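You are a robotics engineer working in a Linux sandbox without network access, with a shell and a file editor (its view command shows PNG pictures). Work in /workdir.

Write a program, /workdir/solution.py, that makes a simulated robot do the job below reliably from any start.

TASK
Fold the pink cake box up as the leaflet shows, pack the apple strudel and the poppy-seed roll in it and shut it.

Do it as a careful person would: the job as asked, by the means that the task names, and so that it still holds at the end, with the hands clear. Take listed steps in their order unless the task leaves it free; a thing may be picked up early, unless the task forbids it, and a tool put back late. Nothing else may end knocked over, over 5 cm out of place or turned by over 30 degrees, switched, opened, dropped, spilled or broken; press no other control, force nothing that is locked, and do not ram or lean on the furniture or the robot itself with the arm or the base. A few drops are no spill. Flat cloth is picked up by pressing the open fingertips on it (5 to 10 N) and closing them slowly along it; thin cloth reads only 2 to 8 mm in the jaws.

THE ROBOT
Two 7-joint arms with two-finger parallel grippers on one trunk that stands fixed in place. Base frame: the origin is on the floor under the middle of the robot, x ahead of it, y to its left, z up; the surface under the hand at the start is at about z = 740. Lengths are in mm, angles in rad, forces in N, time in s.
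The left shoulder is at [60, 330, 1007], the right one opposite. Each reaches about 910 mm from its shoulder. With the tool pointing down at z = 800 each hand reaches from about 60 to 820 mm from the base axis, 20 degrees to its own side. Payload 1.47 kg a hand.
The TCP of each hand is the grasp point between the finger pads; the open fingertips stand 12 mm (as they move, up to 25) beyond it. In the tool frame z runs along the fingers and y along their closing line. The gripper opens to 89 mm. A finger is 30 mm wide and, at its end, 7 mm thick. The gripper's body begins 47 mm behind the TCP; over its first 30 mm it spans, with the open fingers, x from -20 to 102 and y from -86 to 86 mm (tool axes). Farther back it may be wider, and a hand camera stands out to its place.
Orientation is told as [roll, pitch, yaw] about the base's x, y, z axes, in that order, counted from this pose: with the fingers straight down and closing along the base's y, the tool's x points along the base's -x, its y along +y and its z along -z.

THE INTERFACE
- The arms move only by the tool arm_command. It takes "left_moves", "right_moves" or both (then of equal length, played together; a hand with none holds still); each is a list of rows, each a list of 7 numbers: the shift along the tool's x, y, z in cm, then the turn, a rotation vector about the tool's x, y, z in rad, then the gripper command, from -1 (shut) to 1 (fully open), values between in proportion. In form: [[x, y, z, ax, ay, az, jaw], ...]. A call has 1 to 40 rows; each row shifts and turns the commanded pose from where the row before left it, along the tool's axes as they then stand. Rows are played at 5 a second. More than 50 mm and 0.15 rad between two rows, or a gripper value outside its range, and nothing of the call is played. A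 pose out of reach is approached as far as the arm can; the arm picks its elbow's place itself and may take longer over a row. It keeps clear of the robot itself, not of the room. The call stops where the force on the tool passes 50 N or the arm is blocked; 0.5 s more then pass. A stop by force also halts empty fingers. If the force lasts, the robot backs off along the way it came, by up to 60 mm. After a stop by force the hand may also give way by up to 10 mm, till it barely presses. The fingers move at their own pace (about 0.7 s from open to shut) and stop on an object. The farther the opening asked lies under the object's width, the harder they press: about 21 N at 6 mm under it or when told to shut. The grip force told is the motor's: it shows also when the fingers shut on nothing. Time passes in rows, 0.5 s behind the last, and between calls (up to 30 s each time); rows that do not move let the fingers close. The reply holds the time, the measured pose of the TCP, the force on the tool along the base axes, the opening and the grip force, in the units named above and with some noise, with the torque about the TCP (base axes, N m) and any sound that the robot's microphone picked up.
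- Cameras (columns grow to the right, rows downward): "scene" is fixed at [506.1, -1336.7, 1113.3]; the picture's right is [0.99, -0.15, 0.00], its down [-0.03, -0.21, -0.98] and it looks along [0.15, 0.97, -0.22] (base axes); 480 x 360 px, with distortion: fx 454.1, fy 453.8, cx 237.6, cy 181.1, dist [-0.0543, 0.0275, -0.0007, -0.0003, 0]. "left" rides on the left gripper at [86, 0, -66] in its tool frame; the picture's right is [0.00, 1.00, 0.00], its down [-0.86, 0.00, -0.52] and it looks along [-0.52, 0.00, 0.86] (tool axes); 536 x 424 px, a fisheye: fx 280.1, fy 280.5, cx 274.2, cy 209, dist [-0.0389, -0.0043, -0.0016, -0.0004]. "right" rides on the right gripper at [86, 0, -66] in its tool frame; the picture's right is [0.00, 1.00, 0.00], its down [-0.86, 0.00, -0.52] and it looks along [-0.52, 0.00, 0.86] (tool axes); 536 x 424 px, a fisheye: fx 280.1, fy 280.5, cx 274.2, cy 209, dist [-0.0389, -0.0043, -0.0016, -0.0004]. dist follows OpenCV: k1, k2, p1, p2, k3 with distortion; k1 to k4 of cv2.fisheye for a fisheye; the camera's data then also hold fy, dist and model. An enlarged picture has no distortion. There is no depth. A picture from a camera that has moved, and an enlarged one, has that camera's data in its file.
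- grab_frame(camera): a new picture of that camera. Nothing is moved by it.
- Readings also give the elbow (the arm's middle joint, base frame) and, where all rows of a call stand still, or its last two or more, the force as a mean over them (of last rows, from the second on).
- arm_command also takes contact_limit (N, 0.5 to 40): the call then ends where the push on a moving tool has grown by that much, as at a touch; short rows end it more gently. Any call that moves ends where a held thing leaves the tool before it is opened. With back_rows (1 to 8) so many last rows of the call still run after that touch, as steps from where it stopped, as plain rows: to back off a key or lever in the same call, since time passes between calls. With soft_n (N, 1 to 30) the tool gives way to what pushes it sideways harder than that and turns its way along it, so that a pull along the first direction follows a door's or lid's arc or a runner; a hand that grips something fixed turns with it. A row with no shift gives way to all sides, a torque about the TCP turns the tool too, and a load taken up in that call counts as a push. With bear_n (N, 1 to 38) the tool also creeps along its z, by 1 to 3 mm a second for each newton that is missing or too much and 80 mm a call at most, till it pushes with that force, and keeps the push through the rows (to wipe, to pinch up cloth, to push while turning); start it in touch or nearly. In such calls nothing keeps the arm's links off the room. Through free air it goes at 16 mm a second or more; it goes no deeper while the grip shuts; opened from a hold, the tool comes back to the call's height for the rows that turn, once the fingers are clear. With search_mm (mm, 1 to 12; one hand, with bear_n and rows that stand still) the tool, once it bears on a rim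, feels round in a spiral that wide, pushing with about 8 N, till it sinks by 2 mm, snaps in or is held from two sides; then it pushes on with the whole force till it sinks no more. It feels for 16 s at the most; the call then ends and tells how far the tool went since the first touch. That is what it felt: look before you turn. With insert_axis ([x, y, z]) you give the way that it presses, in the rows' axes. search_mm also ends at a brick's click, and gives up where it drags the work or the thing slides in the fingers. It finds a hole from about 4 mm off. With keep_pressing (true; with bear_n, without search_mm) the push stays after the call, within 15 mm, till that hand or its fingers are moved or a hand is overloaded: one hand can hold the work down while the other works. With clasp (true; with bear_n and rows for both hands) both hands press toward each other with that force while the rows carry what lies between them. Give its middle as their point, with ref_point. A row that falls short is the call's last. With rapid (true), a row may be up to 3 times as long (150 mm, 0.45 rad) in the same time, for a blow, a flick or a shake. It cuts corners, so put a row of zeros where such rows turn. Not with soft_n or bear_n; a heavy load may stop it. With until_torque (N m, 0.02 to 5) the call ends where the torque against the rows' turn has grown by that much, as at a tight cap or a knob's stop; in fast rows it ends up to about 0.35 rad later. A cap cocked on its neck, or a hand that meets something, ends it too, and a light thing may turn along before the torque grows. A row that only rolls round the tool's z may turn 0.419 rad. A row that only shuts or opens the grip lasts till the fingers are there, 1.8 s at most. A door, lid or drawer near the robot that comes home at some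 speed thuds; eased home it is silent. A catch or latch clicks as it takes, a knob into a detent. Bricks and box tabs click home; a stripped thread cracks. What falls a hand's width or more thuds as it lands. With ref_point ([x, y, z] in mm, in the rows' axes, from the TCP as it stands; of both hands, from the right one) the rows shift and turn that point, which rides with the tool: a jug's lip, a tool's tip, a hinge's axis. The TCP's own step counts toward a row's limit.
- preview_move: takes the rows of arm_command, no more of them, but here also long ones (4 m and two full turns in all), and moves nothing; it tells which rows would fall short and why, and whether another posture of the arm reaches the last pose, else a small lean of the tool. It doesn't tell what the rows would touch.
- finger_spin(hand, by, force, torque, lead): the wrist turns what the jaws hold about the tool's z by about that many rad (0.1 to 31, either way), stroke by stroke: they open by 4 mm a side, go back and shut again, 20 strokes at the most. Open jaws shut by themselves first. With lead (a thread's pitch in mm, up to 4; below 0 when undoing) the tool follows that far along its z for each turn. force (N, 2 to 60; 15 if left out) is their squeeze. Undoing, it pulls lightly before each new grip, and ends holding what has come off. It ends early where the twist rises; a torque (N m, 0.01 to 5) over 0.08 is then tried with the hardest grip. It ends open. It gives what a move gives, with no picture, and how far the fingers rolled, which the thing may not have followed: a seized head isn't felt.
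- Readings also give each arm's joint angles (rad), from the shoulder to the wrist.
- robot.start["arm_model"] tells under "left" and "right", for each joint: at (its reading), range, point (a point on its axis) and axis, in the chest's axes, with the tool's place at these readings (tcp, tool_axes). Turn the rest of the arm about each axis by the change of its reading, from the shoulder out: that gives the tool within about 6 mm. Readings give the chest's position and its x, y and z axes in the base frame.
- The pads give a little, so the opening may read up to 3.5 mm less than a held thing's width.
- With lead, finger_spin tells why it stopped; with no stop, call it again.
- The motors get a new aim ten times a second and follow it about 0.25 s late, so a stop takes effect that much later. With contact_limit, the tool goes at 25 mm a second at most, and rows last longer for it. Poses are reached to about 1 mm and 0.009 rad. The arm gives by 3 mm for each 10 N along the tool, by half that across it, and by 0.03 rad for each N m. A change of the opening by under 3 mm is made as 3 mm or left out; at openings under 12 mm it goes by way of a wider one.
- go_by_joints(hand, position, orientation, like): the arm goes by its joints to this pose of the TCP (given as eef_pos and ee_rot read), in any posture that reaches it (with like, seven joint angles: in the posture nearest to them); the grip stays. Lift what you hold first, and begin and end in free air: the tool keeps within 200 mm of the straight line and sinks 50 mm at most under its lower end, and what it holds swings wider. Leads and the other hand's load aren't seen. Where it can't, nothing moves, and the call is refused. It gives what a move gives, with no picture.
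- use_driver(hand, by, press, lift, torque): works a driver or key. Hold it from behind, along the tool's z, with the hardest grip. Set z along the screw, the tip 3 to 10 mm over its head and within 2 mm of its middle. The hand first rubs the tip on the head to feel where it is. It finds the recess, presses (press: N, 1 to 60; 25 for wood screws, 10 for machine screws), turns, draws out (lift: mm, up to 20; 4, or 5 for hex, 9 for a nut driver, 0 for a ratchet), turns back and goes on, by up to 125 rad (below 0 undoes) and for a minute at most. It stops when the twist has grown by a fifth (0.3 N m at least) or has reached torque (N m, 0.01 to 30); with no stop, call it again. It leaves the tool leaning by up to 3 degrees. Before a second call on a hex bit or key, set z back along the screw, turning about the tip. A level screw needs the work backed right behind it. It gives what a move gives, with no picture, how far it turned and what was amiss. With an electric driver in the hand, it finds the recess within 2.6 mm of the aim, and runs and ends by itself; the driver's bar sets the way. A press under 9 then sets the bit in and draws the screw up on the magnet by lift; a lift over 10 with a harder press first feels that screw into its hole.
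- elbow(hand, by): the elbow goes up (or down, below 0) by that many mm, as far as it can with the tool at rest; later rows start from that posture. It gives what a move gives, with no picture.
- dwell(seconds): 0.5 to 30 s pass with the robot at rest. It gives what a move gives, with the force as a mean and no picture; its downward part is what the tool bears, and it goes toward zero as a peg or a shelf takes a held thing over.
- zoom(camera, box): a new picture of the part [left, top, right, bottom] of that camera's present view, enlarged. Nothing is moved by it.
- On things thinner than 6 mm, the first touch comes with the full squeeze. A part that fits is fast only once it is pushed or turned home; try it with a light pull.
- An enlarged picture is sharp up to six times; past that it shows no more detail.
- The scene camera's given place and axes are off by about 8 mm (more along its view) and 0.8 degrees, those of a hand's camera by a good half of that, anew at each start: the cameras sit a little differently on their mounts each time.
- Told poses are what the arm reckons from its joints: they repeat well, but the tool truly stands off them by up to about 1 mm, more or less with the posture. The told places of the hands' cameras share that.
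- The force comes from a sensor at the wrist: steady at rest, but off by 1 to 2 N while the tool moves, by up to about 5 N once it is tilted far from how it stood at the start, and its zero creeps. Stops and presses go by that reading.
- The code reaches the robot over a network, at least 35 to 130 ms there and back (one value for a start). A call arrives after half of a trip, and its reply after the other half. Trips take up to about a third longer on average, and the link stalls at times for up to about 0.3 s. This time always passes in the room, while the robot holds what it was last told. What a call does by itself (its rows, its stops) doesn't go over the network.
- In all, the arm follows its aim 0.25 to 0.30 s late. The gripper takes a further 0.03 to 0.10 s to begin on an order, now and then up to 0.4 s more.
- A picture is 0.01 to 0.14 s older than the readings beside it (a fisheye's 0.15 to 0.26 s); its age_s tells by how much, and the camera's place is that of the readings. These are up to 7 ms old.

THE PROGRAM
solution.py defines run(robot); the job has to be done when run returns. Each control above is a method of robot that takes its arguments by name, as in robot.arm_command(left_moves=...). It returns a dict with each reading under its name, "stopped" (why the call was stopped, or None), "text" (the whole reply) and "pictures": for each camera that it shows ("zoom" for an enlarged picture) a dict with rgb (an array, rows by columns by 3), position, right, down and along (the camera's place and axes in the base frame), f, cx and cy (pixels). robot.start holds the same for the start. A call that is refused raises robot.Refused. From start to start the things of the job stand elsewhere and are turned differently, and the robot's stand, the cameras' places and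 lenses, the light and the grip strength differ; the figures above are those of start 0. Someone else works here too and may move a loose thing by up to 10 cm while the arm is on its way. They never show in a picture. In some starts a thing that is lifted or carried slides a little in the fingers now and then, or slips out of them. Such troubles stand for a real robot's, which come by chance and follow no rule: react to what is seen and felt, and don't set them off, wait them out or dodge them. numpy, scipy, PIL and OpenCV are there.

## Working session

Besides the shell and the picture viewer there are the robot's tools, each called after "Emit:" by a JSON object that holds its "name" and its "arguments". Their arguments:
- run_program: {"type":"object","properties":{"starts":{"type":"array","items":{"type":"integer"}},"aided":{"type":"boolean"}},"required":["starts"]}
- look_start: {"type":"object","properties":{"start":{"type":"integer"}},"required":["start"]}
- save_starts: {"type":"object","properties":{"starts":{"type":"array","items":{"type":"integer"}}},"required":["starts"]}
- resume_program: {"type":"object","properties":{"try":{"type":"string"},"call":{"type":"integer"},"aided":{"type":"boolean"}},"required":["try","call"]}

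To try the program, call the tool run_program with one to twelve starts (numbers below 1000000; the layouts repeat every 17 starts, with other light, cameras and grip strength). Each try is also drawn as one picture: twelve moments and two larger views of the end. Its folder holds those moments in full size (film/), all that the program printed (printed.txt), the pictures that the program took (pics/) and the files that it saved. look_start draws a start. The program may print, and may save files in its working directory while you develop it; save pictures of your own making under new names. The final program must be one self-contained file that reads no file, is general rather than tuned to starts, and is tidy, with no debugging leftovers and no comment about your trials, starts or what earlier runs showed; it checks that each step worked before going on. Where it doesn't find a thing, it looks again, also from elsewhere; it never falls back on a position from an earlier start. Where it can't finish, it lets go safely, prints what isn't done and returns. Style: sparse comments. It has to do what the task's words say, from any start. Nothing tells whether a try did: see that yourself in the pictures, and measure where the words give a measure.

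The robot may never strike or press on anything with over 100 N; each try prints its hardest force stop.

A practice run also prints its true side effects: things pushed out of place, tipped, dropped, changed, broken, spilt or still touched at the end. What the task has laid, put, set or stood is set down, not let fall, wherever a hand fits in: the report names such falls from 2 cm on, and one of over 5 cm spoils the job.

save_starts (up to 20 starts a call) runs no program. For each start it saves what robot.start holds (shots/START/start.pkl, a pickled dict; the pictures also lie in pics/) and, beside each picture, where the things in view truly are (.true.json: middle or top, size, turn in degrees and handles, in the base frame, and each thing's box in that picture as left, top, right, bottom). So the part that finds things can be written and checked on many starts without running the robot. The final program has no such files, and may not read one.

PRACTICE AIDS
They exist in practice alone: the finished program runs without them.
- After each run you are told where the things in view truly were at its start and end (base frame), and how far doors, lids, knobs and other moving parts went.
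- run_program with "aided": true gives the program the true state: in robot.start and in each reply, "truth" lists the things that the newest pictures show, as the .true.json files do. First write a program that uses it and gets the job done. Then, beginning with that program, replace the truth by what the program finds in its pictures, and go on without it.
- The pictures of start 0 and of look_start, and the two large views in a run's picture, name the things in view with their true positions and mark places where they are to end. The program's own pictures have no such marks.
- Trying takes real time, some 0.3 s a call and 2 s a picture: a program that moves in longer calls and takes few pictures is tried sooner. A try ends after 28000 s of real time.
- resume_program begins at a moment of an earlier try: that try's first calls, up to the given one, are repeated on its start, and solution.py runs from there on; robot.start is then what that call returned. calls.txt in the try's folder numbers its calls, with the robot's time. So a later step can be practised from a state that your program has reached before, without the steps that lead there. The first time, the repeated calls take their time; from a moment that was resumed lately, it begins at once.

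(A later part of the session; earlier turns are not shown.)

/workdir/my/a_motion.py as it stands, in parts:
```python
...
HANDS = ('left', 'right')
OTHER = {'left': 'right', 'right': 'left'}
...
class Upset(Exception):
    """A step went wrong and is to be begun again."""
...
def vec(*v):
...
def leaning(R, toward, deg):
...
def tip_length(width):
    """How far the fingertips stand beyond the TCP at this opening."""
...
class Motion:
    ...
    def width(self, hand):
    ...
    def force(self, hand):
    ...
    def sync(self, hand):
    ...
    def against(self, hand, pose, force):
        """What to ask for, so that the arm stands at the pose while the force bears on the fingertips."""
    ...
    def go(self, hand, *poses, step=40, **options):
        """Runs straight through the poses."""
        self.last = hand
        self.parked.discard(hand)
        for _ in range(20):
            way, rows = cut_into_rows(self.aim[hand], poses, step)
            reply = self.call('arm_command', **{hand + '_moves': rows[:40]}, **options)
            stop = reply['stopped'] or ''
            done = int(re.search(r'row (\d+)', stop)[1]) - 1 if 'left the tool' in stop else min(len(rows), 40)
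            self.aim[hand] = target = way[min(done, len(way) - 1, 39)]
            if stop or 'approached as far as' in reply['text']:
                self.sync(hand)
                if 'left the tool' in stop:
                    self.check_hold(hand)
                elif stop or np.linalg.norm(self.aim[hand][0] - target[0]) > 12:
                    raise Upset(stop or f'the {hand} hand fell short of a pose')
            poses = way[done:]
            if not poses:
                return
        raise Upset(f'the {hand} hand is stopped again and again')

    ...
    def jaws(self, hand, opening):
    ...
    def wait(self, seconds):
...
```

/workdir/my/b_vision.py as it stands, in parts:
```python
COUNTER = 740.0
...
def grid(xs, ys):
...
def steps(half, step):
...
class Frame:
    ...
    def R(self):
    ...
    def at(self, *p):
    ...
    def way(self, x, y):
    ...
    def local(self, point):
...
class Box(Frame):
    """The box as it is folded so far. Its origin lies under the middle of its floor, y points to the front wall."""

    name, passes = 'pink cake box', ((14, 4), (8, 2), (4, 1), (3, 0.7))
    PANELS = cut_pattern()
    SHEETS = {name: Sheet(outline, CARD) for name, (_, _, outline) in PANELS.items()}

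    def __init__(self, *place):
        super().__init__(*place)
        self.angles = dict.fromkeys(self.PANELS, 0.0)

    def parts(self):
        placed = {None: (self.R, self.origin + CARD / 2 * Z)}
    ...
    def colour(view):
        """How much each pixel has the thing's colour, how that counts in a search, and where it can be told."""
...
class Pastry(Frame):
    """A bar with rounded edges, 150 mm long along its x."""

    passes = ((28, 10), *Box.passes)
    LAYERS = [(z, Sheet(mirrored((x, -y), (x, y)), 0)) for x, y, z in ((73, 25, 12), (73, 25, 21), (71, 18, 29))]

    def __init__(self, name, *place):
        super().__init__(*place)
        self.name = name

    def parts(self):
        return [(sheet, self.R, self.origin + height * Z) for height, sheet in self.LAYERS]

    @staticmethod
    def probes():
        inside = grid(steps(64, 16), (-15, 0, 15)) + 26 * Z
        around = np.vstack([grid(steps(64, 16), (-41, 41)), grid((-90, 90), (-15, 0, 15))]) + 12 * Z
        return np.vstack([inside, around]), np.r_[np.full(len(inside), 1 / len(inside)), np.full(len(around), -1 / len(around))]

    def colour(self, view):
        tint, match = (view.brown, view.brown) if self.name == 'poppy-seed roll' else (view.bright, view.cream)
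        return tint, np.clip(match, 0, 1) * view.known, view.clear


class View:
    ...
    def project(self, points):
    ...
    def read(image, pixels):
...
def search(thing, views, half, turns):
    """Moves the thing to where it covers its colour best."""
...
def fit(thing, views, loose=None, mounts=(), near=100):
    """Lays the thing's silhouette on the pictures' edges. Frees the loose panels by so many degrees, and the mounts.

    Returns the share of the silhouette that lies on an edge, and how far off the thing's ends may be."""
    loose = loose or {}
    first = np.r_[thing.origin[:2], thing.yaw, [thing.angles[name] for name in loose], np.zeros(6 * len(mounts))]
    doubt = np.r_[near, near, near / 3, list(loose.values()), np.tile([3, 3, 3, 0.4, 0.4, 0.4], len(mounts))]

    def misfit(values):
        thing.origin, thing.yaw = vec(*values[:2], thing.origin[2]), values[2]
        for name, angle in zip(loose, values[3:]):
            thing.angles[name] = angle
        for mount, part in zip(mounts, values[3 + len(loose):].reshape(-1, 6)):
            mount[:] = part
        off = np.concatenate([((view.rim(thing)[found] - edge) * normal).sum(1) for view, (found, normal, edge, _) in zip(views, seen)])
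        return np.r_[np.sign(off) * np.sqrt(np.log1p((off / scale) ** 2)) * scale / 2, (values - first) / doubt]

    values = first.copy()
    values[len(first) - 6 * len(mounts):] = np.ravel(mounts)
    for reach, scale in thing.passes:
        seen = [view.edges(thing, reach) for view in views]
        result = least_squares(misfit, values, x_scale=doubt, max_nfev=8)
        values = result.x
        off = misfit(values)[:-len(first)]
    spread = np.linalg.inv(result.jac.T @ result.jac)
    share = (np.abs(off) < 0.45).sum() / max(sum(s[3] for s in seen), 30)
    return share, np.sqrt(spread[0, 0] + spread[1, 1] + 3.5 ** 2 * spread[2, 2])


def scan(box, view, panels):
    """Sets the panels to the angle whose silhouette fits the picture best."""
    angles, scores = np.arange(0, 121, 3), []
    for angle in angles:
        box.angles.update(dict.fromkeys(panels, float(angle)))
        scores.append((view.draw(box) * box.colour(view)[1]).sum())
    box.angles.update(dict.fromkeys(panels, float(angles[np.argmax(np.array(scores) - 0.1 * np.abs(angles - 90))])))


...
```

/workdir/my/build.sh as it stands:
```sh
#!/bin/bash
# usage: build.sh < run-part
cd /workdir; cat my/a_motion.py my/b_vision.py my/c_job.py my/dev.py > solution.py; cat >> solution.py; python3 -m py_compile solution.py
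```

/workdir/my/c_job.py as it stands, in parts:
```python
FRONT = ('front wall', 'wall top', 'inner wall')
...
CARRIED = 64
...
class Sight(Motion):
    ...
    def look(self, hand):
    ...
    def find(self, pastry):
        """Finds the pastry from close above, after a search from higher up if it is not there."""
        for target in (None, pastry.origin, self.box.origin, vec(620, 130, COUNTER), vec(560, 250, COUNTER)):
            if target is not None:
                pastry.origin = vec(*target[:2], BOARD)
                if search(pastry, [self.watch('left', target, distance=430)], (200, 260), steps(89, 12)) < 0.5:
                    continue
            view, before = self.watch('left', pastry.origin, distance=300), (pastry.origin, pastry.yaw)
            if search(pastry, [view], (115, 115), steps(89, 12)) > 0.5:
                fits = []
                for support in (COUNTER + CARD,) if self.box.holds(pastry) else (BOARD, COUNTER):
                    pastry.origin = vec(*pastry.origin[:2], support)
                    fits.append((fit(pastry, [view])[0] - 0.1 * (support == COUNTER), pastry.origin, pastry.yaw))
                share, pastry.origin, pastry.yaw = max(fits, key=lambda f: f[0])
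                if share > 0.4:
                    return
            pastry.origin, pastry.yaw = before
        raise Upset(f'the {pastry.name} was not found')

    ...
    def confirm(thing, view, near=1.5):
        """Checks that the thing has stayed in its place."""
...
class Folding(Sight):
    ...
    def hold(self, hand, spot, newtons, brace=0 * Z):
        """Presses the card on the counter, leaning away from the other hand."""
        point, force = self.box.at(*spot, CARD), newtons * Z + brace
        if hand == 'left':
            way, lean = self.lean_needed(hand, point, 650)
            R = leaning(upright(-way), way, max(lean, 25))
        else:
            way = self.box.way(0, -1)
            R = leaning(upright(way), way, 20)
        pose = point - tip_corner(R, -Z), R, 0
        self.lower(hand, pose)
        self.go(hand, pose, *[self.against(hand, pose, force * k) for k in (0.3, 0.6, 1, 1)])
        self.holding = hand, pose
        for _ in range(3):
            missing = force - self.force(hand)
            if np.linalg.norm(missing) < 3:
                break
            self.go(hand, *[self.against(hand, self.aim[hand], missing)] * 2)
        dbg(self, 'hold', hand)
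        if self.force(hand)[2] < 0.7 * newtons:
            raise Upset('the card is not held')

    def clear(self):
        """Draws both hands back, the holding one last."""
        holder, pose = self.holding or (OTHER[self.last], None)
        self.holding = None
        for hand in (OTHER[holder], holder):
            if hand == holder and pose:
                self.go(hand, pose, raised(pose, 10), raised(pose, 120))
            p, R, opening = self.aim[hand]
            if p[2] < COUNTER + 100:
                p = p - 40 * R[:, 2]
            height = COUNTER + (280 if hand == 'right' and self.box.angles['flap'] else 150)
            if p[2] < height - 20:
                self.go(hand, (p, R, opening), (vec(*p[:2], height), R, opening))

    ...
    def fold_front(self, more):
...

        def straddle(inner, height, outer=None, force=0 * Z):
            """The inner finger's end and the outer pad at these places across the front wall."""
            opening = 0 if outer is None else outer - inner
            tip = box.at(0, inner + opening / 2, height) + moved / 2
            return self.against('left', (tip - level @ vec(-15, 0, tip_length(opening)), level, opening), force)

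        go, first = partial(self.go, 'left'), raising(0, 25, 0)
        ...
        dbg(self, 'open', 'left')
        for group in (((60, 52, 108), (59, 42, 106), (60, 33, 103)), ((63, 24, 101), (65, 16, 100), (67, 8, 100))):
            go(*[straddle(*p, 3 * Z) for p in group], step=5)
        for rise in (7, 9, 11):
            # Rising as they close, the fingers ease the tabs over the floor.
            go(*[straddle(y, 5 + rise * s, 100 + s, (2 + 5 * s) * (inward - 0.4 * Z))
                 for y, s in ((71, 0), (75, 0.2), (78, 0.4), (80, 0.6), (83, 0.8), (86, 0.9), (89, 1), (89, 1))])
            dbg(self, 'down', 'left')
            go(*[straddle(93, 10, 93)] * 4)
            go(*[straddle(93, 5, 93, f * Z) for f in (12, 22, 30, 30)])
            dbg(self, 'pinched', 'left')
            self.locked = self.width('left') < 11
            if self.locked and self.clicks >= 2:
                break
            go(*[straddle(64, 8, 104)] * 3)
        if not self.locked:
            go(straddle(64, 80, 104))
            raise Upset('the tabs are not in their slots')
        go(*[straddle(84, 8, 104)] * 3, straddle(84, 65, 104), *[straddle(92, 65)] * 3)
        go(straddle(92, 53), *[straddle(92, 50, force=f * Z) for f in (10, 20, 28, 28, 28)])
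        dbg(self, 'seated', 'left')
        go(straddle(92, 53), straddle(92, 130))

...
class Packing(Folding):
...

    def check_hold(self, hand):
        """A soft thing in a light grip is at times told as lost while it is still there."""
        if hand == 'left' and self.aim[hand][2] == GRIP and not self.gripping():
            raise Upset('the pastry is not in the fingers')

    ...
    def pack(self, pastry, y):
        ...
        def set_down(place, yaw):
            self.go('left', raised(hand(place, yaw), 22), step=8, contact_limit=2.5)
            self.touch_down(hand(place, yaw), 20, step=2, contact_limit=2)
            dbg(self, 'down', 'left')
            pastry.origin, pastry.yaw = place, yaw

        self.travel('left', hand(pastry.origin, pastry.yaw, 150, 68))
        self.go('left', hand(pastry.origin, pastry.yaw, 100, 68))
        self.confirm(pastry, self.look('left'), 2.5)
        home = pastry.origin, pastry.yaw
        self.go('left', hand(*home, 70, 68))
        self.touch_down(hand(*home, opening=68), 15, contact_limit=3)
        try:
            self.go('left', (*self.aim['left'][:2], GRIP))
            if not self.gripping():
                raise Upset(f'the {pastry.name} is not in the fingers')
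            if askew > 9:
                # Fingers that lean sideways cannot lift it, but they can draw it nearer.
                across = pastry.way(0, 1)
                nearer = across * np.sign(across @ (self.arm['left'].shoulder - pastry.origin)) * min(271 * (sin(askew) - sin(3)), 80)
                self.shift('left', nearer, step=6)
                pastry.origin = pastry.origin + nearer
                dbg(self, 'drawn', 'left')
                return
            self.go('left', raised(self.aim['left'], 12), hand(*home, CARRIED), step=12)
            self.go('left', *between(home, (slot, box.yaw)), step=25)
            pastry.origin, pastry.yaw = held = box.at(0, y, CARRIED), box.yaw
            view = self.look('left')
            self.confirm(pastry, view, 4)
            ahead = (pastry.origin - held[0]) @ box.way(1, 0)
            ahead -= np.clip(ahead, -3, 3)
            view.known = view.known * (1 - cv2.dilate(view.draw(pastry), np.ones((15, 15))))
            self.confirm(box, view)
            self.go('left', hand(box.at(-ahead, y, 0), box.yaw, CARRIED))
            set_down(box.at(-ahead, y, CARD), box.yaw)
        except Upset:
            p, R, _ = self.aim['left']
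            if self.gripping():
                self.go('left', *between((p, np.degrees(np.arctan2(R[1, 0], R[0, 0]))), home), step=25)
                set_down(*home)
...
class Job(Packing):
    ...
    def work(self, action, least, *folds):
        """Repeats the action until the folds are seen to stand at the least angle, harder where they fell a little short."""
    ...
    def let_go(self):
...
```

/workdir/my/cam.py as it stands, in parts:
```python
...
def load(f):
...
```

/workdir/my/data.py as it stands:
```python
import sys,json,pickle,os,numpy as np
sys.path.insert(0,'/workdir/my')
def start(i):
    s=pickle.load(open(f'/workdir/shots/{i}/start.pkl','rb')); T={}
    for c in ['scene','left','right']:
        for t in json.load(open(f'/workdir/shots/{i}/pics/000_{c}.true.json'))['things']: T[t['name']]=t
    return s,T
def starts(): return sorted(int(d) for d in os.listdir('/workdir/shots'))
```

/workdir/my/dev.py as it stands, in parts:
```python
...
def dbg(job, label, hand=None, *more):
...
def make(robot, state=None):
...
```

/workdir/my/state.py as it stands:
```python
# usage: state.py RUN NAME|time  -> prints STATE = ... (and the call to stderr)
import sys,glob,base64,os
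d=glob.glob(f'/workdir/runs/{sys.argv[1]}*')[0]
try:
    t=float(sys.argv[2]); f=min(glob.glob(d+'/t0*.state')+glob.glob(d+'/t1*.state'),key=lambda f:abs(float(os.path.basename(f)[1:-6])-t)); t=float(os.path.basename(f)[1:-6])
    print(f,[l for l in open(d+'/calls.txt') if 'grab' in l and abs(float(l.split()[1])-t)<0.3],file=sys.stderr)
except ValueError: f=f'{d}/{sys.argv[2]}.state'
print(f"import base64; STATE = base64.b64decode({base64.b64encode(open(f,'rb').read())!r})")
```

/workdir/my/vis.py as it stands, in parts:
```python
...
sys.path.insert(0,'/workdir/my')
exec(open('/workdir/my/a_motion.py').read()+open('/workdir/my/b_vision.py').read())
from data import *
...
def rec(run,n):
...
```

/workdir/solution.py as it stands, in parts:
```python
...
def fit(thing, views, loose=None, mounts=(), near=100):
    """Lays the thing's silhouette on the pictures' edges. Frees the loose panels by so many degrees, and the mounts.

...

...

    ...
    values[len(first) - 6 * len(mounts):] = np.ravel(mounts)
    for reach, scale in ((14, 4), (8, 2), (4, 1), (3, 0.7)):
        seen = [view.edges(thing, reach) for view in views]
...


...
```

View /workdir/my/m.png

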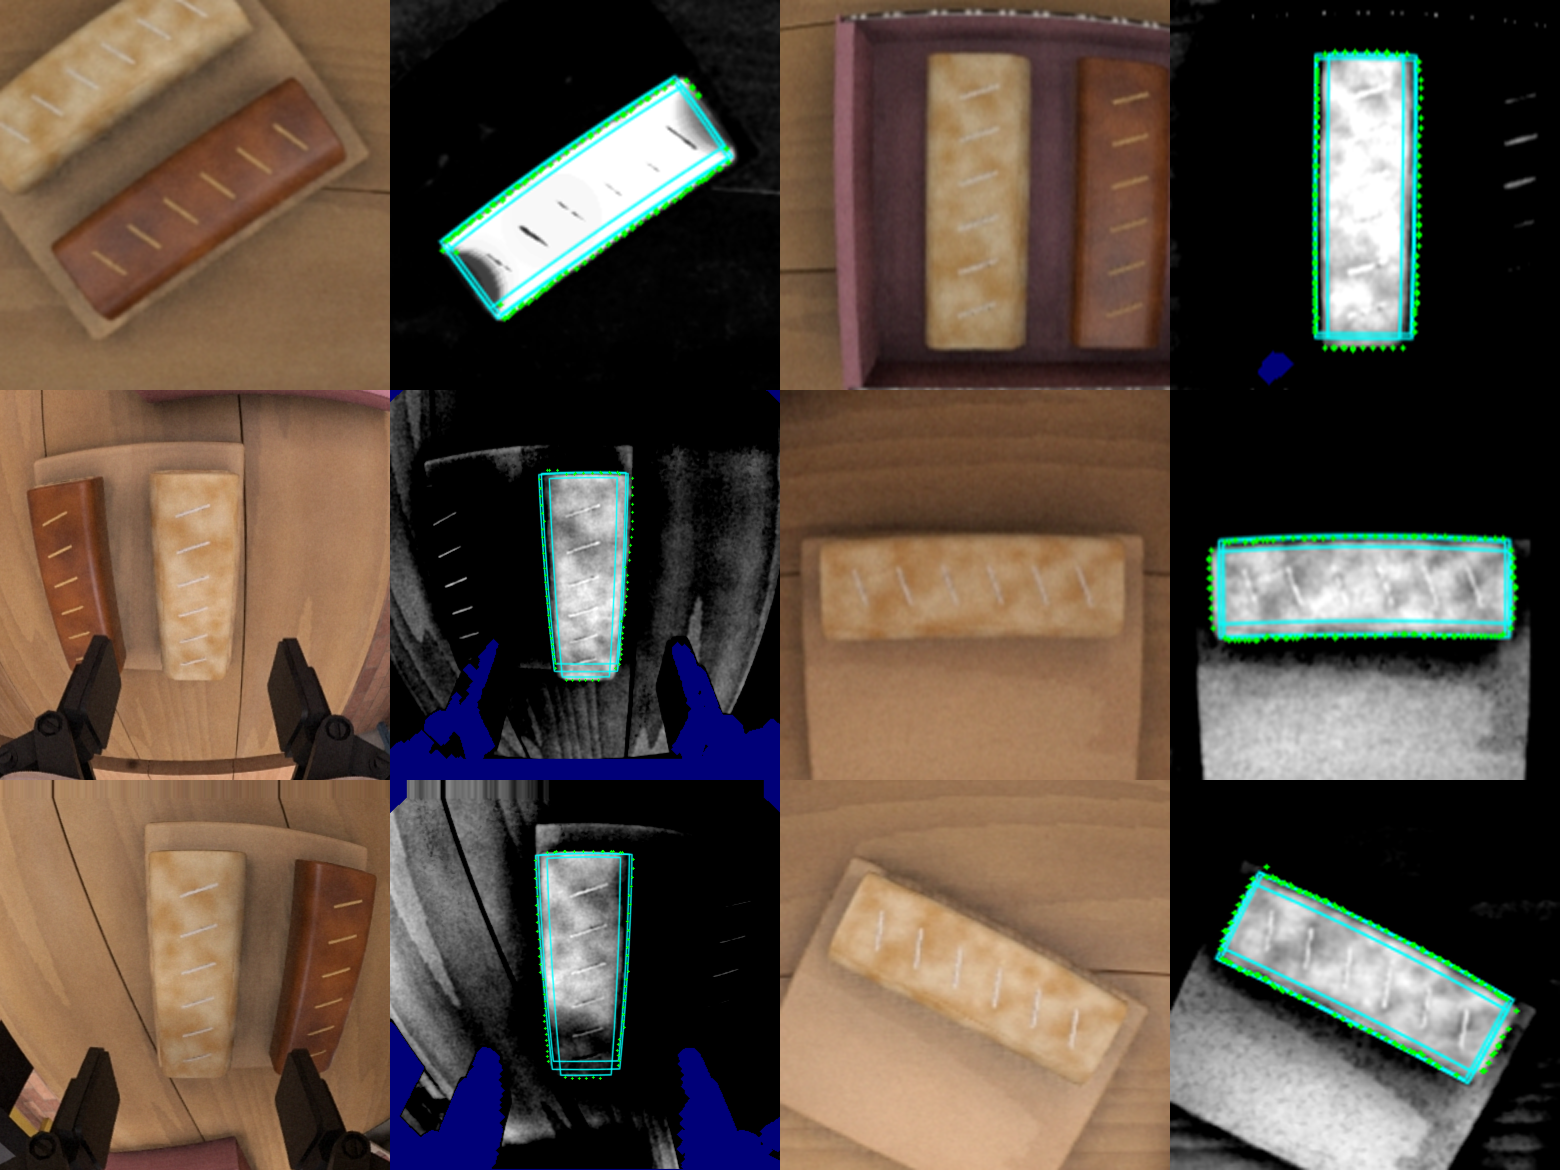

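```bash
cd /workdir; python3 - <<'EOF'
s=open('my/b_vision.py').read()
s=s.replace("for reach, scale in thing.passes:","for reach, scale in ((14, 4), (8, 2), (4, 1), (3, 0.7)):")
s=s.replace("    name, passes = 'pink cake box', ((14, 4), (8, 2), (4, 1), (3, 0.7))\n","    name = 'pink cake box'\n")
s=s.replace("    passes = ((28, 10), *Box.passes)\n    LAYERS","    LAYERS")
s=s.replace("((73, 25, 12), (73, 25, 21), (71, 18, 29))","((74, 25, 12), (74, 25, 21), (74, 18, 29))")
s=s.replace('''def scan(box, view, panels):''','''def lengthwise(view, pastry, image, end):
    """Shifts along the pastry, and what the image holds that far beyond its end."""
    shifts = steps(30, 1)
    points = grid(end * (75 + shifts), steps(12, 3)) + 28 * Z
    return shifts, view.read(image, view.project(pastry.origin + points @ pastry.R.T)).reshape(-1, len(shifts)).mean(0)


def centre(pastry, view):
    """Slides the pastry along itself to where both of its ends lie on an edge."""
    falls = []
    for end in (1, -1):
        shifts, tint = lengthwise(view, pastry, pastry.colour(view)[0], end)
        falls.append(ndimage.correlate1d(tint, [1, 1, 1, 1, 0, -1, -1, -1, -1], mode='nearest')[::end])
    pastry.origin = pastry.at(shifts[np.argmax(np.sqrt(np.maximum(falls, 0.1)).prod(0))], 0, 0)


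def scan(box, view, panels):''')
open('my/b_vision.py','w').write(s)
EOF
cat > my/t8.py <<'EOF'
from vis import *
import os
for run in ['065_start14','070_start4','070_start6','071_start6','072_start4','072_start1','072_start5']:
    N=len(glob.glob(f'/workdir/runs/{run}/v*.pkl')); prev=None; k=0
    for n in range(1,N+1):
        d=pickle.load(open(f'/workdir/runs/{run}/v{n:03d}.pkl','rb'))
        if 'pack' not in d['who'] or d['hand']!='left': continue
        v,b,d=rec(run,n)
        cand=[p for p in d['P'].values()]
        p=min(cand,key=lambda p:np.linalg.norm(v.project((p.origin+15*Z)[None,None])[0,0]-(274,230)))
        t=d['truth'].get(p.name)
        if t is None: continue
        err=lambda:(np.array(t['centre'])-p.origin-15*Z)@p.R
        if p.origin[2]>790:
            xs,pink=lengthwise(v,p,v.pink,1)
            print(run,n,p.name[:5],'HAND true',err(),'meas',xs[np.argmax(pink>0.65)],round(p.local(v.eye)[0]),np.round(pink[::5],1)); continue
        if 'find' in d['who']:
            search(p,[v],(115,115),steps(89,12)); p.origin=vec(*p.origin[:2],t['centre'][2]-15); e0=err(); fit(p,[v]); e1=err(); centre(p,v); e2=err(); r=fit(p,[v],near=3)
        else:
            p.origin=p.origin+p.way(9,2); e0=e1=err(); centre(p,v); e2=err(); r=fit(p,[v],near=2.5)
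        print(run,n,p.name[:5],d['who'][-5:],e0[:2],e1[:2],e2[:2],err()[:2],f'{r[0]:.2f}')
EOF
cd my; python3 t8.py
```

```text
065_start14 34 apple _find [-7.3 -2.2] [-0.3 -0.7] [-0.3 -0.7] [-0.3 -0.8] 0.75
065_start14 35 apple _pack [-11.9  -1.3] [-11.9  -1.3] [ 1.1 -1.3] [1.5 1.5] 0.70
065_start14 36 apple HAND true [ 0.2  0.4 -1. ] meas 3.0 81 [0. 0. 0. 0. 0. 0. 0. 1. 1. 0. 0. 0. 0.]
065_start14 38 apple _find [-8.5  4.4] [-0.7  0.6] [-0.7  0.6] [-0.7  0.4] 0.87
065_start14 40 poppy _find [ 2.5 -3.5] [-0.6  0.2] [-0.6  0.2] [-0.6  0.2] 0.92
065_start14 41 poppy _pack [-11.1  -2.2] [-11.1  -2.2] [ 0.9 -2.2] [ 1.7 -0.2] 0.90
065_start14 42 poppy HAND true [0.6 0.2 0. ] meas 3.0 84 [0.  0.  0.  0.1 0.2 0.3 0.  1.  1.  0.  0.1 0.  0. ]
065_start14 44 poppy _find [-7.5 -3.4] [0.5 0.2] [0.5 0.2] [0.5 0.2] 0.97
070_start4 46 poppy _find [-5.8  8.7] [-14.    2.1] [-1.   2.1] [-1.1  2.1] 0.90
070_start4 47 poppy _pack [-15.6   0.1] [-15.6   0.1] [0.4 0.1] [1.8 1.8] 0.92
070_start4 48 poppy HAND true [ 1.8  1.1 -1. ] meas 4.0 89 [0.  0.1 0.2 0.3 0.3 0.3 0.  1.  1.  0.2 0.  0.  0. ]
070_start4 50 poppy _find [-1.   5.3] [3.2 1.3] [4.2 1.3] [3.3 1.3] 0.93
070_start4 52 apple _find [-8.  -1.2] [-0.5  3.2] [-0.5  3.2] [-0.5  3.2] 0.98
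070_start4 53 apple _pack [-6.2  1.2] [-6.2  1.2] [0.8 1.2] [2.  2.6] 0.86
070_start4 54 apple HAND true [ 1.5  1.2 -2. ] meas 4.0 89 [0. 0. 0. 0. 0. 0. 0. 1. 1. 0. 0. 0. 0.]
070_start4 56 apple _find [-5.2  1.2] [2.5 1.6] [2.5 1.6] [2.5 1.5] 0.91
070_start6 35 poppy _find [ 3.7 -6.5] [-0.5 -0.6] [-0.5 -0.6] [-0.5 -0.6] 0.89
070_start6 36 poppy _pack [-10.9  -1.4] [-10.9  -1.4] [ 1.1 -1.4] [ 1.5 -0.2] 0.94
070_start6 37 poppy HAND true [ 0.9 -0.6 -1. ] meas 3.0 85 [0.  0.  0.2 0.3 0.3 0.3 0.  1.  1.  0.  0.  0.  0. ]
070_start6 39 poppy _find [-3.6  4. ] [ 1.2 -1.7] [ 2.2 -1.7] [ 1.3 -1.7] 0.93
070_start6 41 apple _find [4.3 4.1] [-1.2 -0.9] [-1.2 -0.9] [-1.2 -0.9] 0.97
070_start6 42 apple _pack [-4.6 -1.1] [-4.6 -1.1] [ 2.4 -1.1] [1.3 0.6] 0.73
070_start6 44 apple _find [-5.8 -2.9] [1.  1.1] [1.  1.1] [1.  1.1] 0.93
070_start6 45 apple _pack [-4.6 -0.9] [-4.6 -0.9] [ 2.4 -0.9] [1.3 0.4] 0.73
070_start6 47 apple _find [ 8.8 -3.9] [0.7 0.5] [0.7 0.5] [0.7 0.5] 0.94
070_start6 48 apple _pack [-5.  -1.5] [-5.  -1.5] [ 2.  -1.5] [ 1.2 -0.1] 0.74
070_start6 50 apple _find [-3.7 -4.4] [0.7 0.8] [0.7 0.8] [0.7 0.8] 0.96
070_start6 51 apple _pack [-5.1 -1.2] [-5.1 -1.2] [ 1.9 -1.2] [0.6 0.3] 0.73
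071_start6 2 poppy _find [-5.8  6.4] [ 0.4 -1.7] [ 1.4 -1.7] [ 0.6 -1.7] 0.90
071_start6 4 apple _find [4.3 4.1] [-1.5 -1. ] [-1.5 -1. ] [-1.5 -1. ] 0.98
071_start6 5 apple _pack [-4.3 -1. ] [-4.3 -1. ] [ 1.7 -1. ] [1.2 0.6] 0.73
071_start6 7 apple _find [7.  2.7] [0.3 0.4] [0.3 0.4] [0.3 0.4] 0.97
071_start6 8 apple _pack [-11.9  -1.7] [-11.9  -1.7] [ 1.1 -1.7] [-0.5 -0.5] 0.78
071_start6 9 apple HAND true [-1.8 -0.1 -2. ] meas 2.0 85 [0. 0. 0. 0. 0. 0. 0. 1. 1. 0. 0. 0. 0.]
071_start6 11 apple _find [-5.3 -4.2] [ 0.8 -1.4] [ 0.8 -1.4] [ 0.8 -1.4] 0.91
072_start4 39 poppy _find [-5.2  8.6] [-14.6   2.1] [-0.6  2.1] [-1.   2.1] 0.89
072_start4 40 poppy _pack [-20.4   0.1] [-20.4   0.1] [-0.4  0.1] [1.9 1.5] 0.88
072_start4 41 poppy HAND true [-8.3  1.7 -1. ] meas -3.0 90 [0.  0.1 0.1 0.2 0.  0.  1.  1.  1.  0.1 0.  0.  0. ]
072_start4 43 poppy _find [-4.9  7.5] [-13.6   1.8] [0.4 1.8] [0.1 1.8] 0.89
072_start4 44 poppy _pack [-19.3  -0.2] [-19.3  -0.2] [ 0.7 -0.2] [2.8 1.5] 0.86
072_start4 45 poppy HAND true [-9.2  1.5 -1. ] meas -3.0 90 [0.1 0.1 0.1 0.2 0.  0.  1.  1.  1.  0.  0.  0.  0. ]
072_start4 47 poppy _find [-5.5  7. ] [-13.5   1.7] [-0.5  1.7] [-0.4  1.6] 0.89
072_start4 48 poppy _pack [-19.5  -0.3] [-19.5  -0.3] [ 0.5 -0.3] [2.4 1.6] 0.87
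072_start4 49 poppy HAND true [-8.1  1.4 -1. ] meas -3.0 90 [0.  0.1 0.1 0.3 0.  0.  1.1 1.  1.  0.1 0.  0.  0. ]
072_start4 51 poppy _find [-6.  -1.6] [-13.6   1.5] [-0.6  1.5] [-0.5  1.5] 0.90
072_start4 52 poppy _pack [-15.6  -0.5] [-15.6  -0.5] [ 0.4 -0.5] [2.1 1. ] 0.86
072_start4 53 poppy HAND true [ 1.9  1.5 -1. ] meas 4.0 90 [0.  0.1 0.2 0.3 0.3 0.3 0.  1.  1.  0.1 0.  0.  0. ]
072_start4 55 poppy _find [-5.  5.] [3.2 0.9] [4.2 0.9] [3.3 0.9] 0.93
072_start4 57 apple _find [-8.  -2.6] [-0.3  1.8] [-0.3  1.8] [-0.3  1.8] 0.98
072_start4 58 apple _pack [-6.1 -0.2] [-6.1 -0.2] [ 0.9 -0.2] [1.9 1.2] 0.86
072_start4 59 apple HAND true [ 2.9  1.2 -1. ] meas 5.0 90 [0.  0.  0.  0.  0.  0.  0.  1.  1.1 0.3 0.  0.  0. ]
072_start4 61 apple _find [-5.1  0.7] [2.7 1. ] [2.7 1. ] [2.7 1. ] 0.84
072_start1 35 poppy _find [-2.2 -0.8] [ 0.7 -0.8] [ 1.7 -0.8] [ 0.8 -0.9] 0.90
072_start1 36 poppy _pack [-11.1  -2.8] [-11.1  -2.8] [ 0.9 -2.8] [ 1.6 -0.1] 0.89
072_start1 37 poppy HAND true [ 0.1  1.1 -1. ] meas 2.0 84 [0.  0.  0.  0.1 0.2 0.3 0.  1.  1.  0.  0.1 0.  0. ]
072_start1 39 poppy _find [-3.2  8.6] [2.4 1. ] [3.4 1. ] [2.5 1. ] 0.90
072_start1 41 apple _find [10.   2.4] [11.3  0.1] [1.3 0.1] [1.5 0. ] 0.88
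072_start1 42 apple _pack [ 5.5 -1.9] [ 5.5 -1.9] [ 2.5 -1.9] [1.9 1.2] 0.80
072_start1 43 apple HAND true [ 0.6  0.6 -1. ] meas 2.0 83 [0.  0.  0.  0.  0.  0.  0.  1.  1.  0.1 0.1 0.  0. ]
072_start1 45 apple _find [-6.1  5. ] [2.1 0.9] [2.1 0.9] [2.1 0.9] 0.92
072_start5 38 apple _find [-7.9 -2.7] [-0.4 -0.8] [-0.4 -0.8] [-0.4 -0.8] 0.75
072_start5 39 apple _pack [-2.1 -1.9] [-2.1 -1.9] [ 1.9 -1.9] [-0.4 -0.6] 0.48
072_start5 40 apple HAND true [1.3 0.4 3. ] meas 4.0 82 [0.  0.  0.  0.  0.  0.  0.  0.9 0.9 0.  0.  0.  0. ]
072_start5 42 apple _find [-7.2 -3.8] [-1.1  0.2] [-1.1  0.2] [-1.1  0.2] 0.92
072_start5 44 poppy _find [-0.5 -5.7] [-0.3  1.2] [-0.3  1.2] [-0.2  1.2] 0.90
072_start5 45 poppy _pack [-12.1  -0.8] [-12.1  -0.8] [-0.1 -0.8] [0.  1.2] 0.70
072_start5 46 poppy HAND true [-0.9  0.2  0. ] meas 2.0 80 [0.  0.  0.2 0.3 0.3 0.4 0.  0.9 0.9 0.  0.  0.  0. ]
072_start5 48 poppy _find [ 6.9 -1.2] [-0.6  0.6] [-0.6  0.6] [-0.6  0.6] 0.98
```

```bash
cd /workdir; (python3 my/state.py 072_start3 313.7; cat <<'EOF'
def run(robot):
    job=make(robot,STATE); box=job.box
    job.wait(0.5)
    dbg(job,'start','left'); dbg(job,'start','right')
    job.aim['left']=(*job.aim['left'][:2],0); job.aim['right']=(*job.aim['right'][:2],0)
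    p,R,_=job.aim['right']
    job.go('right',*[job.against('right',(p,R,0),(25-job.force('right')[2])*Z)]*3)
    dbg(job,'rehold','right')
    p,R,_=job.aim['left']; out=box.way(0,1); tip=p+24*R[:,2]
    for a in (4,8,12,8,4,0):
        T=leaning(R,out,a)
        job.go('left',*[(tip-24*T[:,2],T,0)]*2)
        dbg(job,f'roll {a}','left')
EOF
) | my/build.sh
```

```text
/workdir/runs/072_start3/t00313.7.state ['169 313.8 s grab_frame\n']
```

Emit:
{"name": "resume_program", "arguments": {"try": "072_start3", "call": 189, "aided": true}}

```text
start 3: the program ran to its end; ended at 363 s after 8 calls; force stops 0; side effects: cake box is still touched; cake box front is still touched; cake box inner is still touched; picture: runs/073_start3/film.png
truly, at the start (base frame, mm): pink cake box middle [570.0, -228.0, 741.0], turned 152.0 degrees; apple strudel middle [696.0, 137.0, 769.0], turned -106.0 degrees; pink cake box inside top [569.0, -229.0, 743.0], turned 152.0 degrees; poppy-seed roll middle [672.0, 57.0, 769.0], turned -106.0 degrees; cooling board middle [684.0, 97.0, 747.0], turned -106.0 degrees; pink cake box right front ear middle [525.0, -66.0, 741.0], turned to -0.0 degrees (shut 90.0, open 0.0); pink cake box right back ear middle [412.0, -280.0, 741.0], turned to 0.0 degrees (shut 90.0, open 0.0); pink cake box right side middle [468.0, -174.0, 741.0], turned to 0.0 degrees (shut 90.0, open 0.0); pink cake box inner wall middle [652.0, -73.0, 741.0], turned to 0.0 degrees (shut 90.0, open 0.0); pink cake box back wall middle [514.0, -335.0, 741.0], turned to -0.0 degrees (shut 90.0, open 0.0); pink cake box right lid wing middle [365.0, -390.0, 741.0], turned to 0.0 degrees (shut 90.0, open 0.0); pink cake box wall top middle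 [639.0, -97.0, 741.0], turned to -0.0 degrees (shut 90.0, open 0.0); pink cake box front wall middle [627.0, -121.0, 741.0], turned to -0.0 degrees (shut 90.0, open 0.0); pink cake box lid middle [460.0, -437.0, 741.0], turned to -0.0 degrees (shut 90.0, open 0.0); pink cake box left back ear middle [616.0, -388.0, 741.0], turned to 0.0 degrees (shut 90.0, open 0.0); pink cake box left side middle [673.0, -282.0, 741.0], turned to 0.0 degrees (shut 90.0, open 0.0)
truly, at the end (base frame, mm): pink cake box middle [516.0, -225.0, 741.0], turned 178.0 degrees; apple strudel middle [696.0, 137.0, 769.0], turned -106.0 degrees; pink cake box inside top [516.0, -226.0, 743.0], turned 178.0 degrees; poppy-seed roll middle [672.0, 57.0, 769.0], turned -106.0 degrees; pink cake box wall top middle [519.0, -132.0, 791.0], turned to 69.7 degrees (shut 90.0, open 0.0); pink cake box inner wall middle [519.0, -135.0, 768.0], turned to 110.3 degrees (shut 90.0, open 0.0); pink cake box front wall middle [520.0, -128.0, 766.0], turned to 90.5 degrees (shut 90.0, open 0.0); pink cake box left front ear middle [581.0, -134.0, 765.0], turned to 90.0 degrees (shut 90.0, open 0.0); pink cake box back wall middle [512.0, -345.0, 741.0], turned to 0.2 degrees (shut 90.0, open 0.0); pink cake box right front ear middle [457.0, -129.0, 765.0], turned to 90.0 degrees (shut 90.0, open 0.0); pink cake box right back ear middle [448.0, -318.0, 765.0], turned to 84.8 degrees (shut 90.0, open 0.0); pink cake box left back ear middle [577.0, -323.0, 765.0], turned to 83.5 degrees (shut 90.0, open 0.0); pink cake box right side middle [425.0, -221.0, 766.0], turned to 90.5 degrees (shut 90.0, open 0.0); pink cake box left side middle [607.0, -228.0, 766.0], turned to 90.5 degrees (shut 90.0, open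 0.0); pink cake box lid middle [508.0, -461.0, 742.0], turned to -0.2 degrees (shut 90.0, open 0.0); pink cake box right lid wing middle [402.0, -460.0, 742.0], turned to 0.0 degrees (shut 90.0, open 0.0)
truly, parts that move: pink cake box right front ear turns from 90 (shut) to 0 (open) degrees: -0 at the start, -67.9 to 163.2 on the way, 90 at the end; pink cake box right back ear turns from 90 (shut) to 0 (open) degrees: 0 at the start, -67.8 to 165.8 on the way, 84.8 at the end; pink cake box right side turns from 90 (shut) to 0 (open) degrees: 0 at the start, -0.2 to 157.6 on the way, 90.5 at the end; pink cake box inner wall turns from 90 (shut) to 0 (open) degrees: 0 at the start, 0 to 110.4 on the way, 110.3 at the end; pink cake box back wall turns from 90 (shut) to 0 (open) degrees: -0 at the start, -0.1 to 1.5 on the way, 0.2 at the end; pink cake box right lid wing turns from 90 (shut) to 0 (open) degrees: 0 at the start, 0 to 0 on the way, 0 at the end; pink cake box wall top turns from 90 (shut) to 0 (open) degrees: -0 at the start, -0 to 98 on the way, 69.7 at the end; pink cake box front wall turns from 90 (shut) to 0 (open) degrees: -0 at the start, -0 to 91 on the way, 90.5 at the end
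354 start p=[ 7.4 92.9 39.9] e=[0. 0. 0.] F=[1.4 2.8 1.9] w=19.6 walltop=82 innerwall=84 fwall=89 Lfear=90 Rfear=90 Rbear=85 Lbear=84 Rside=90 Lside=90 |516 -224 -2 z=742.0 tilt=1
354 start p=[  0.1 -56.2  30.9] e=[ 0.  -0.1  0. ] F=[-0.6 -0.6  3.1] w=0.0  |516 -224 -2 z=742.0 tilt=1
356 rehold p=[  0.1 -56.1  30.4] e=[ 5.6 -1.5 12. ] F=[-1.6 -2.4 23. ] w=0.0 walltop=71 innerwall=100 |516 -224 -2
357 roll 4 p=[ 7.5 98.1 38.7] e=[ 0.1  3.6 -1.1] F=[-1.   8.3  2.7] w=10.3 innerwall=109 |516 -224 -2
358 roll 8 p=[ 7.4 98.7 39. ] e=[ 0.1  2.7 -0.7] F=[2.8 4.1 2.5] w=12.4 walltop=68 |516 -225 -2
360 roll 12 p=[ 7.4 99.5 39.5] e=[0.1 1.9 0.1] F=[-0.4  5.2  5.3] w=15.1 walltop=65 innerwall=107 |516 -225 -2
361 roll 8 p=[ 7.4 98.8 39.1] e=[ 0.1  2.8 -0.6] F=[0.8 6.  3.6] w=13.2 walltop=70 innerwall=105 |516 -225 -2
362 roll 4 p=[ 7.3 97.9 38.7] e=[-0.1  3.4 -1.1] F=[-0.7  9.1  4.2] w=11.2 innerwall=108 |516 -225 -2
363 roll 0 p=[ 7.3 96.9 38.4] e=[-0.   4.  -1.5] F=[-1.6  9.   4.2] w=9.6 innerwall=110 |516 -225 -2
```

```bash
cd /workdir; python3 - <<'EOF'
s=open('my/a_motion.py').read()
s=s.replace('''                self.sync(hand)
                if 'left the tool' in stop:
                    self.check_hold(hand)
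''','''                for halted in HANDS if 'is now the measured one' in stop else [hand]:
                    self.sync(halted)
                if 'left the tool' in stop:
                    self.carry_on(hand)
''')
s=s.replace("def check_hold(self, hand):","def carry_on(self, hand):")
open('my/a_motion.py','w').write(s)

s=open('my/c_job.py').read()
old=s[s.index("        self.holding = hand, pose\n"):s.index("    def clear(self):")]
s=s.replace(old,'''        self.holding = hand, pose, force
        self.bear()

    def bear(self):
        hand, _, force = self.holding
        for _ in range(3):
            missing = force - self.force(hand)
            if np.linalg.norm(missing) < 3:
                break
            self.go(hand, *[self.against(hand, self.aim[hand], missing * k) for k in (0.5, 1, 1)])
        dbg(self, 'hold', hand)
        if self.force(hand)[2] < 0.7 * force[2]:
            raise Upset('the card is not held')

    def carry_on(self, hand):
        """A stop takes the push off the holding hand, too."""
        if self.holding:
            self.bear()

''')
s=s.replace('''        holder, pose = self.holding or (OTHER[self.last], None)
''','''        holder, pose, _ = self.holding or (OTHER[self.last], None, None)
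''')
s=s.replace('''            p, R, opening = self.aim[hand]
            if p[2] < COUNTER + 100:
''','''            if 3 < self.width(hand) < 30:
                self.jaws(hand, 40)
            p, R, opening = self.aim[hand]
            if p[2] < COUNTER + 100:
''')
s=s.replace('''        def straddle(inner, height, outer=None, force=0 * Z):
            """The inner finger's end and the outer pad at these places across the front wall."""
            opening = 0 if outer is None else outer - inner
            tip = box.at(0, inner + opening / 2, height) + moved / 2
            return self.against('left', (tip - level @ vec(-15, 0, tip_length(opening)), level, opening), force)
''','''        def straddle(inner, height, outer=None, force=0 * Z, roll=0):
            """The inner finger's end and the outer pad at these places across the front wall."""
            opening, tool = 0 if outer is None else outer - inner, leaning(level, -inward, roll)
            tip = box.at(0, inner + opening / 2, height) + moved / 2
            return self.against('left', (tip - tool @ vec(-15, 0, tip_length(opening)), tool, opening), force)
''')
old=s[s.index("            go(*[straddle(93, 10, 93)] * 4)"):s.index("        go(*[straddle(84, 8, 104)] * 3, straddle(84, 65, 104)")]
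s=s.replace(old,'''            go(*[straddle(93, 12, 93)] * 4)
            dbg(self, 'shut', 'left')
            if self.width('left') > 11:
                go(*[straddle(93, 14, 93, roll=roll) for roll in (3, 6, 6, 3, 0, 0)])
                dbg(self, 'rolled', 'left')
            if self.width('left') < 12:
                go(*[straddle(93, 5, 93, f * Z) for f in (0, 12, 22, 30, 30)])
                dbg(self, 'pinched', 'left')
                self.locked = self.width('left') < 11
                go(*[straddle(93, 6, 93, f * Z) for f in (15, 0, 0)])
            if self.locked and self.clicks >= 2:
                break
            go(*[straddle(64, 8, 104)] * 3)
        if not self.locked:
            go(straddle(64, 80, 104))
            raise Upset('the tabs are not in their slots')
''')
s=s.replace('''    def check_hold(self, hand):
        """A soft thing in a light grip is at times told as lost while it is still there."""
''','''    def carry_on(self, hand):
        """A soft thing in a light grip is at times told as lost while it is still there."""
        super().carry_on(hand)
''')
s=s.replace('''                    pastry.origin = vec(*pastry.origin[:2], support)
                    fits.append((fit(pastry, [view])[0] - 0.1 * (support == COUNTER), pastry.origin, pastry.yaw))
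''','''                    pastry.origin = vec(*pastry.origin[:2], support)
                    fit(pastry, [view])
                    centre(pastry, view)
                    fits.append((fit(pastry, [view], near=3)[0] - 0.1 * (support == COUNTER), pastry.origin, pastry.yaw))
''')
s=s.replace('''        self.confirm(pastry, self.look('left'), 2.5)
''','''        view = self.look('left')
        centre(pastry, view)
        self.confirm(pastry, view, 2.5)
''')
old=s[s.index("            pastry.origin, pastry.yaw = held = box.at(0, y, CARRIED)"):s.index("            view.known = view.known * (1 - cv2.dilate")]
s=s.replace(old,'''            pastry.origin, pastry.yaw = box.at(0, y, CARRIED), box.yaw
            view = self.look('left')
            shifts, pink = lengthwise(view, pastry, view.pink, 1)
            ahead = shifts[np.argmax(pink > 0.65)] - 3
            dbg(self, 'in hand', None, ahead)
            if abs(ahead) > 24:
                raise Upset(f'the {pastry.name} is not seen between the fingers and over the box')
            ahead -= np.clip(ahead, -2, 2)
            pastry.origin = pastry.at(ahead, 0, 0)
''')
open('my/c_job.py','w').write(s)
EOF
(python3 my/state.py 072_start3 313.7; cat <<'EOF'
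def run(robot):
    job=make(robot,STATE); box=job.box
    job.work(job.fold_front, 80, FRONT)
    print(job.locked, job.clicks)
    job.let_go()
EOF
) | my/build.sh
```

```text
/workdir/runs/072_start3/t00313.7.state ['169 313.8 s grab_frame\n']
```

Emit:
{"name": "resume_program", "arguments": {"try": "072_start3", "call": 169, "aided": true}}

```text
start 3: the program ran to its end; ended at 375 s after 36 calls; force stops 0; side effects: none; picture: runs/074_start3/film.png
truly, at the start (base frame, mm): pink cake box middle [570.0, -228.0, 741.0], turned 152.0 degrees; apple strudel middle [696.0, 137.0, 769.0], turned -106.0 degrees; pink cake box inside top [569.0, -229.0, 743.0], turned 152.0 degrees; poppy-seed roll middle [672.0, 57.0, 769.0], turned -106.0 degrees; cooling board middle [684.0, 97.0, 747.0], turned -106.0 degrees; pink cake box right front ear middle [525.0, -66.0, 741.0], turned to -0.0 degrees (shut 90.0, open 0.0); pink cake box right back ear middle [412.0, -280.0, 741.0], turned to 0.0 degrees (shut 90.0, open 0.0); pink cake box right side middle [468.0, -174.0, 741.0], turned to 0.0 degrees (shut 90.0, open 0.0); pink cake box inner wall middle [652.0, -73.0, 741.0], turned to 0.0 degrees (shut 90.0, open 0.0); pink cake box back wall middle [514.0, -335.0, 741.0], turned to -0.0 degrees (shut 90.0, open 0.0); pink cake box right lid wing middle [365.0, -390.0, 741.0], turned to 0.0 degrees (shut 90.0, open 0.0); pink cake box wall top middle [639.0, -97.0, 741.0], turned to -0.0 degrees (shut 90.0, open 0.0); pink cake box front wall middle [627.0, -121.0, 741.0], turned to -0.0 degrees (shut 90.0, open 0.0); pink cake box lid middle [460.0, -437.0, 741.0], turned to -0.0 degrees (shut 90.0, open 0.0); pink cake box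 left back ear middle [616.0, -388.0, 741.0], turned to 0.0 degrees (shut 90.0, open 0.0); pink cake box left side middle [673.0, -282.0, 741.0], turned to 0.0 degrees (shut 90.0, open 0.0)
truly, at the end (base frame, mm): pink cake box middle [516.0, -228.0, 741.0], turned 178.0 degrees; apple strudel middle [696.0, 137.0, 769.0], turned -106.0 degrees; pink cake box inside top [516.0, -230.0, 743.0], turned 178.0 degrees; poppy-seed roll middle [672.0, 57.0, 769.0], turned -106.0 degrees; pink cake box right lid wing middle [401.0, -464.0, 742.0], turned to 0.0 degrees (shut 90.0, open 0.0); pink cake box lid flap middle [503.0, -575.0, 742.0], turned to 0.1 degrees (shut 90.0, open 0.0); pink cake box lid middle [507.0, -464.0, 742.0], turned to -0.2 degrees (shut 90.0, open 0.0); pink cake box right back ear middle [448.0, -321.0, 765.0], turned to 84.9 degrees (shut 90.0, open 0.0); pink cake box back wall middle [511.0, -349.0, 742.0], turned to 0.2 degrees (shut 90.0, open 0.0); pink cake box left lid wing middle [613.0, -471.0, 742.0], turned to 0.2 degrees (shut 90.0, open 0.0); pink cake box left back ear middle [577.0, -327.0, 765.0], turned to 83.6 degrees (shut 90.0, open 0.0); pink cake box right side middle [424.0, -225.0, 766.0], turned to 90.5 degrees (shut 90.0, open 0.0)
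truly, parts that move: pink cake box right front ear turns from 90 (shut) to 0 (open) degrees: -0 at the start, -67.9 to 163.2 on the way, 89.6 at the end; pink cake box right back ear turns from 90 (shut) to 0 (open) degrees: 0 at the start, -67.8 to 165.8 on the way, 84.9 at the end; pink cake box right side turns from 90 (shut) to 0 (open) degrees: 0 at the start, -0.2 to 157.6 on the way, 90.5 at the end; pink cake box inner wall turns from 90 (shut) to 0 (open) degrees: 0 at the start, 0 to 109.9 on the way, 84.5 at the end; pink cake box back wall turns from 90 (shut) to 0 (open) degrees: -0 at the start, -0.1 to 0.3 on the way, 0.2 at the end; pink cake box right lid wing turns from 90 (shut) to 0 (open) degrees: 0 at the start, 0 to 0 on the way, 0 at the end; pink cake box wall top turns from 90 (shut) to 0 (open) degrees: -0 at the start, -0 to 97.9 on the way, 94.7 at the end; pink cake box front wall turns from 90 (shut) to 0 (open) degrees: -0 at the start, -0 to 90.8 on the way, 89.4 at the end
329 hold p=[ -0.5 -54.3  30.3] e=[ 6.9 -0.7 13.2] F=[ 0.3 -1.  23.2] w=0.0 Rbear=85 Rside=83 Lbear=84 Rfear=84 Lside=83 Lfear=82 |516 -230 -1
    v1 pink  share=0.81 doubt=1.0 err=[-1.3  0.5 -0.6]
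333 catch p=[  6.3 200.1  27.2] e=[ 3.1 10.8 -0.7] F=[-0.3 13.3  4.7] w=0.0 -1.3  |516 -230 -1
336 pried p=[  6.4 174.1  70.2] e=[3.6 6.5 1.8] F=[1.5 8.1 5.5] w=0.0 5.3 walltop=40 innerwall=19 |516 -231 -1
342 front up p=[  5.5  66.3 103.4] e=[0.1 0.2 1. ] F=[0.7 2.2 2.3] w=0.0 Rfear=94 Lfear=94 fwall=91 innerwall=14 |516 -231 -1
344 open p=[ 5.  81.5 88.3] e=[-0.9 -2.7  2.8] F=[ 0.2 -0.6  3.8] w=43.9 fwall=88 walltop=63 innerwall=16 |516 -231 -1
  STOP stopped in row 6 (left hand): the held thing left the tool; the commanded pose is now the measured one
350 hold p=[ -0.7 -54.1  30.3] e=[ 6.8 -1.8 12.5] F=[-2.  -1.7 23.9] w=0.0 Rside=90 Rfear=91 Lside=90 Lfear=91 fwall=90 walltop=98 innerwall=49 |515 -231 -1
  STOP stopped in row 8 (left hand): the held thing left the tool; the commanded pose is now the measured one
354 hold p=[ -0.6 -51.6  30.1] e=[ 6.4 -1.6 12.3] F=[-2.2 -1.2 24.7] w=0.0 walltop=70 innerwall=107 |516 -228 -2
355 down p=[ 6.2 94.5 39.4] e=[-2.5 -3.  -1.6] F=[ 2.5 -2.5 -2.5] w=11.2  |516 -228 -2
356 shut p=[ 6.4 94.9 39.4] e=[ 0.2  4.6 -0.5] F=[-1.8  7.9  1.9] w=9.2 innerwall=110 |516 -228 -2
  SOUND heard: click, click
358 pinched p=[ 6.9 94.5 35.1] e=[ 5.7 -3.5 27.9] F=[-5.2 11.3 35.8] w=9.6 walltop=80 innerwall=100 |516 -228 -2
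363 seated p=[ 5.5 88.2 74.9] e=[ 3.4 -7.9 21.7] F=[ 0.5 -0.8 23.7] w=0.0 walltop=94 innerwall=85 |516 -228 -2
    v2 pink  share=0.97 doubt=1.0 err=[-1.3  1.2 -0.7] wall top=90/95 inner wall=90/84 far front ear=84/90 far back ear=79/84
True 2
```

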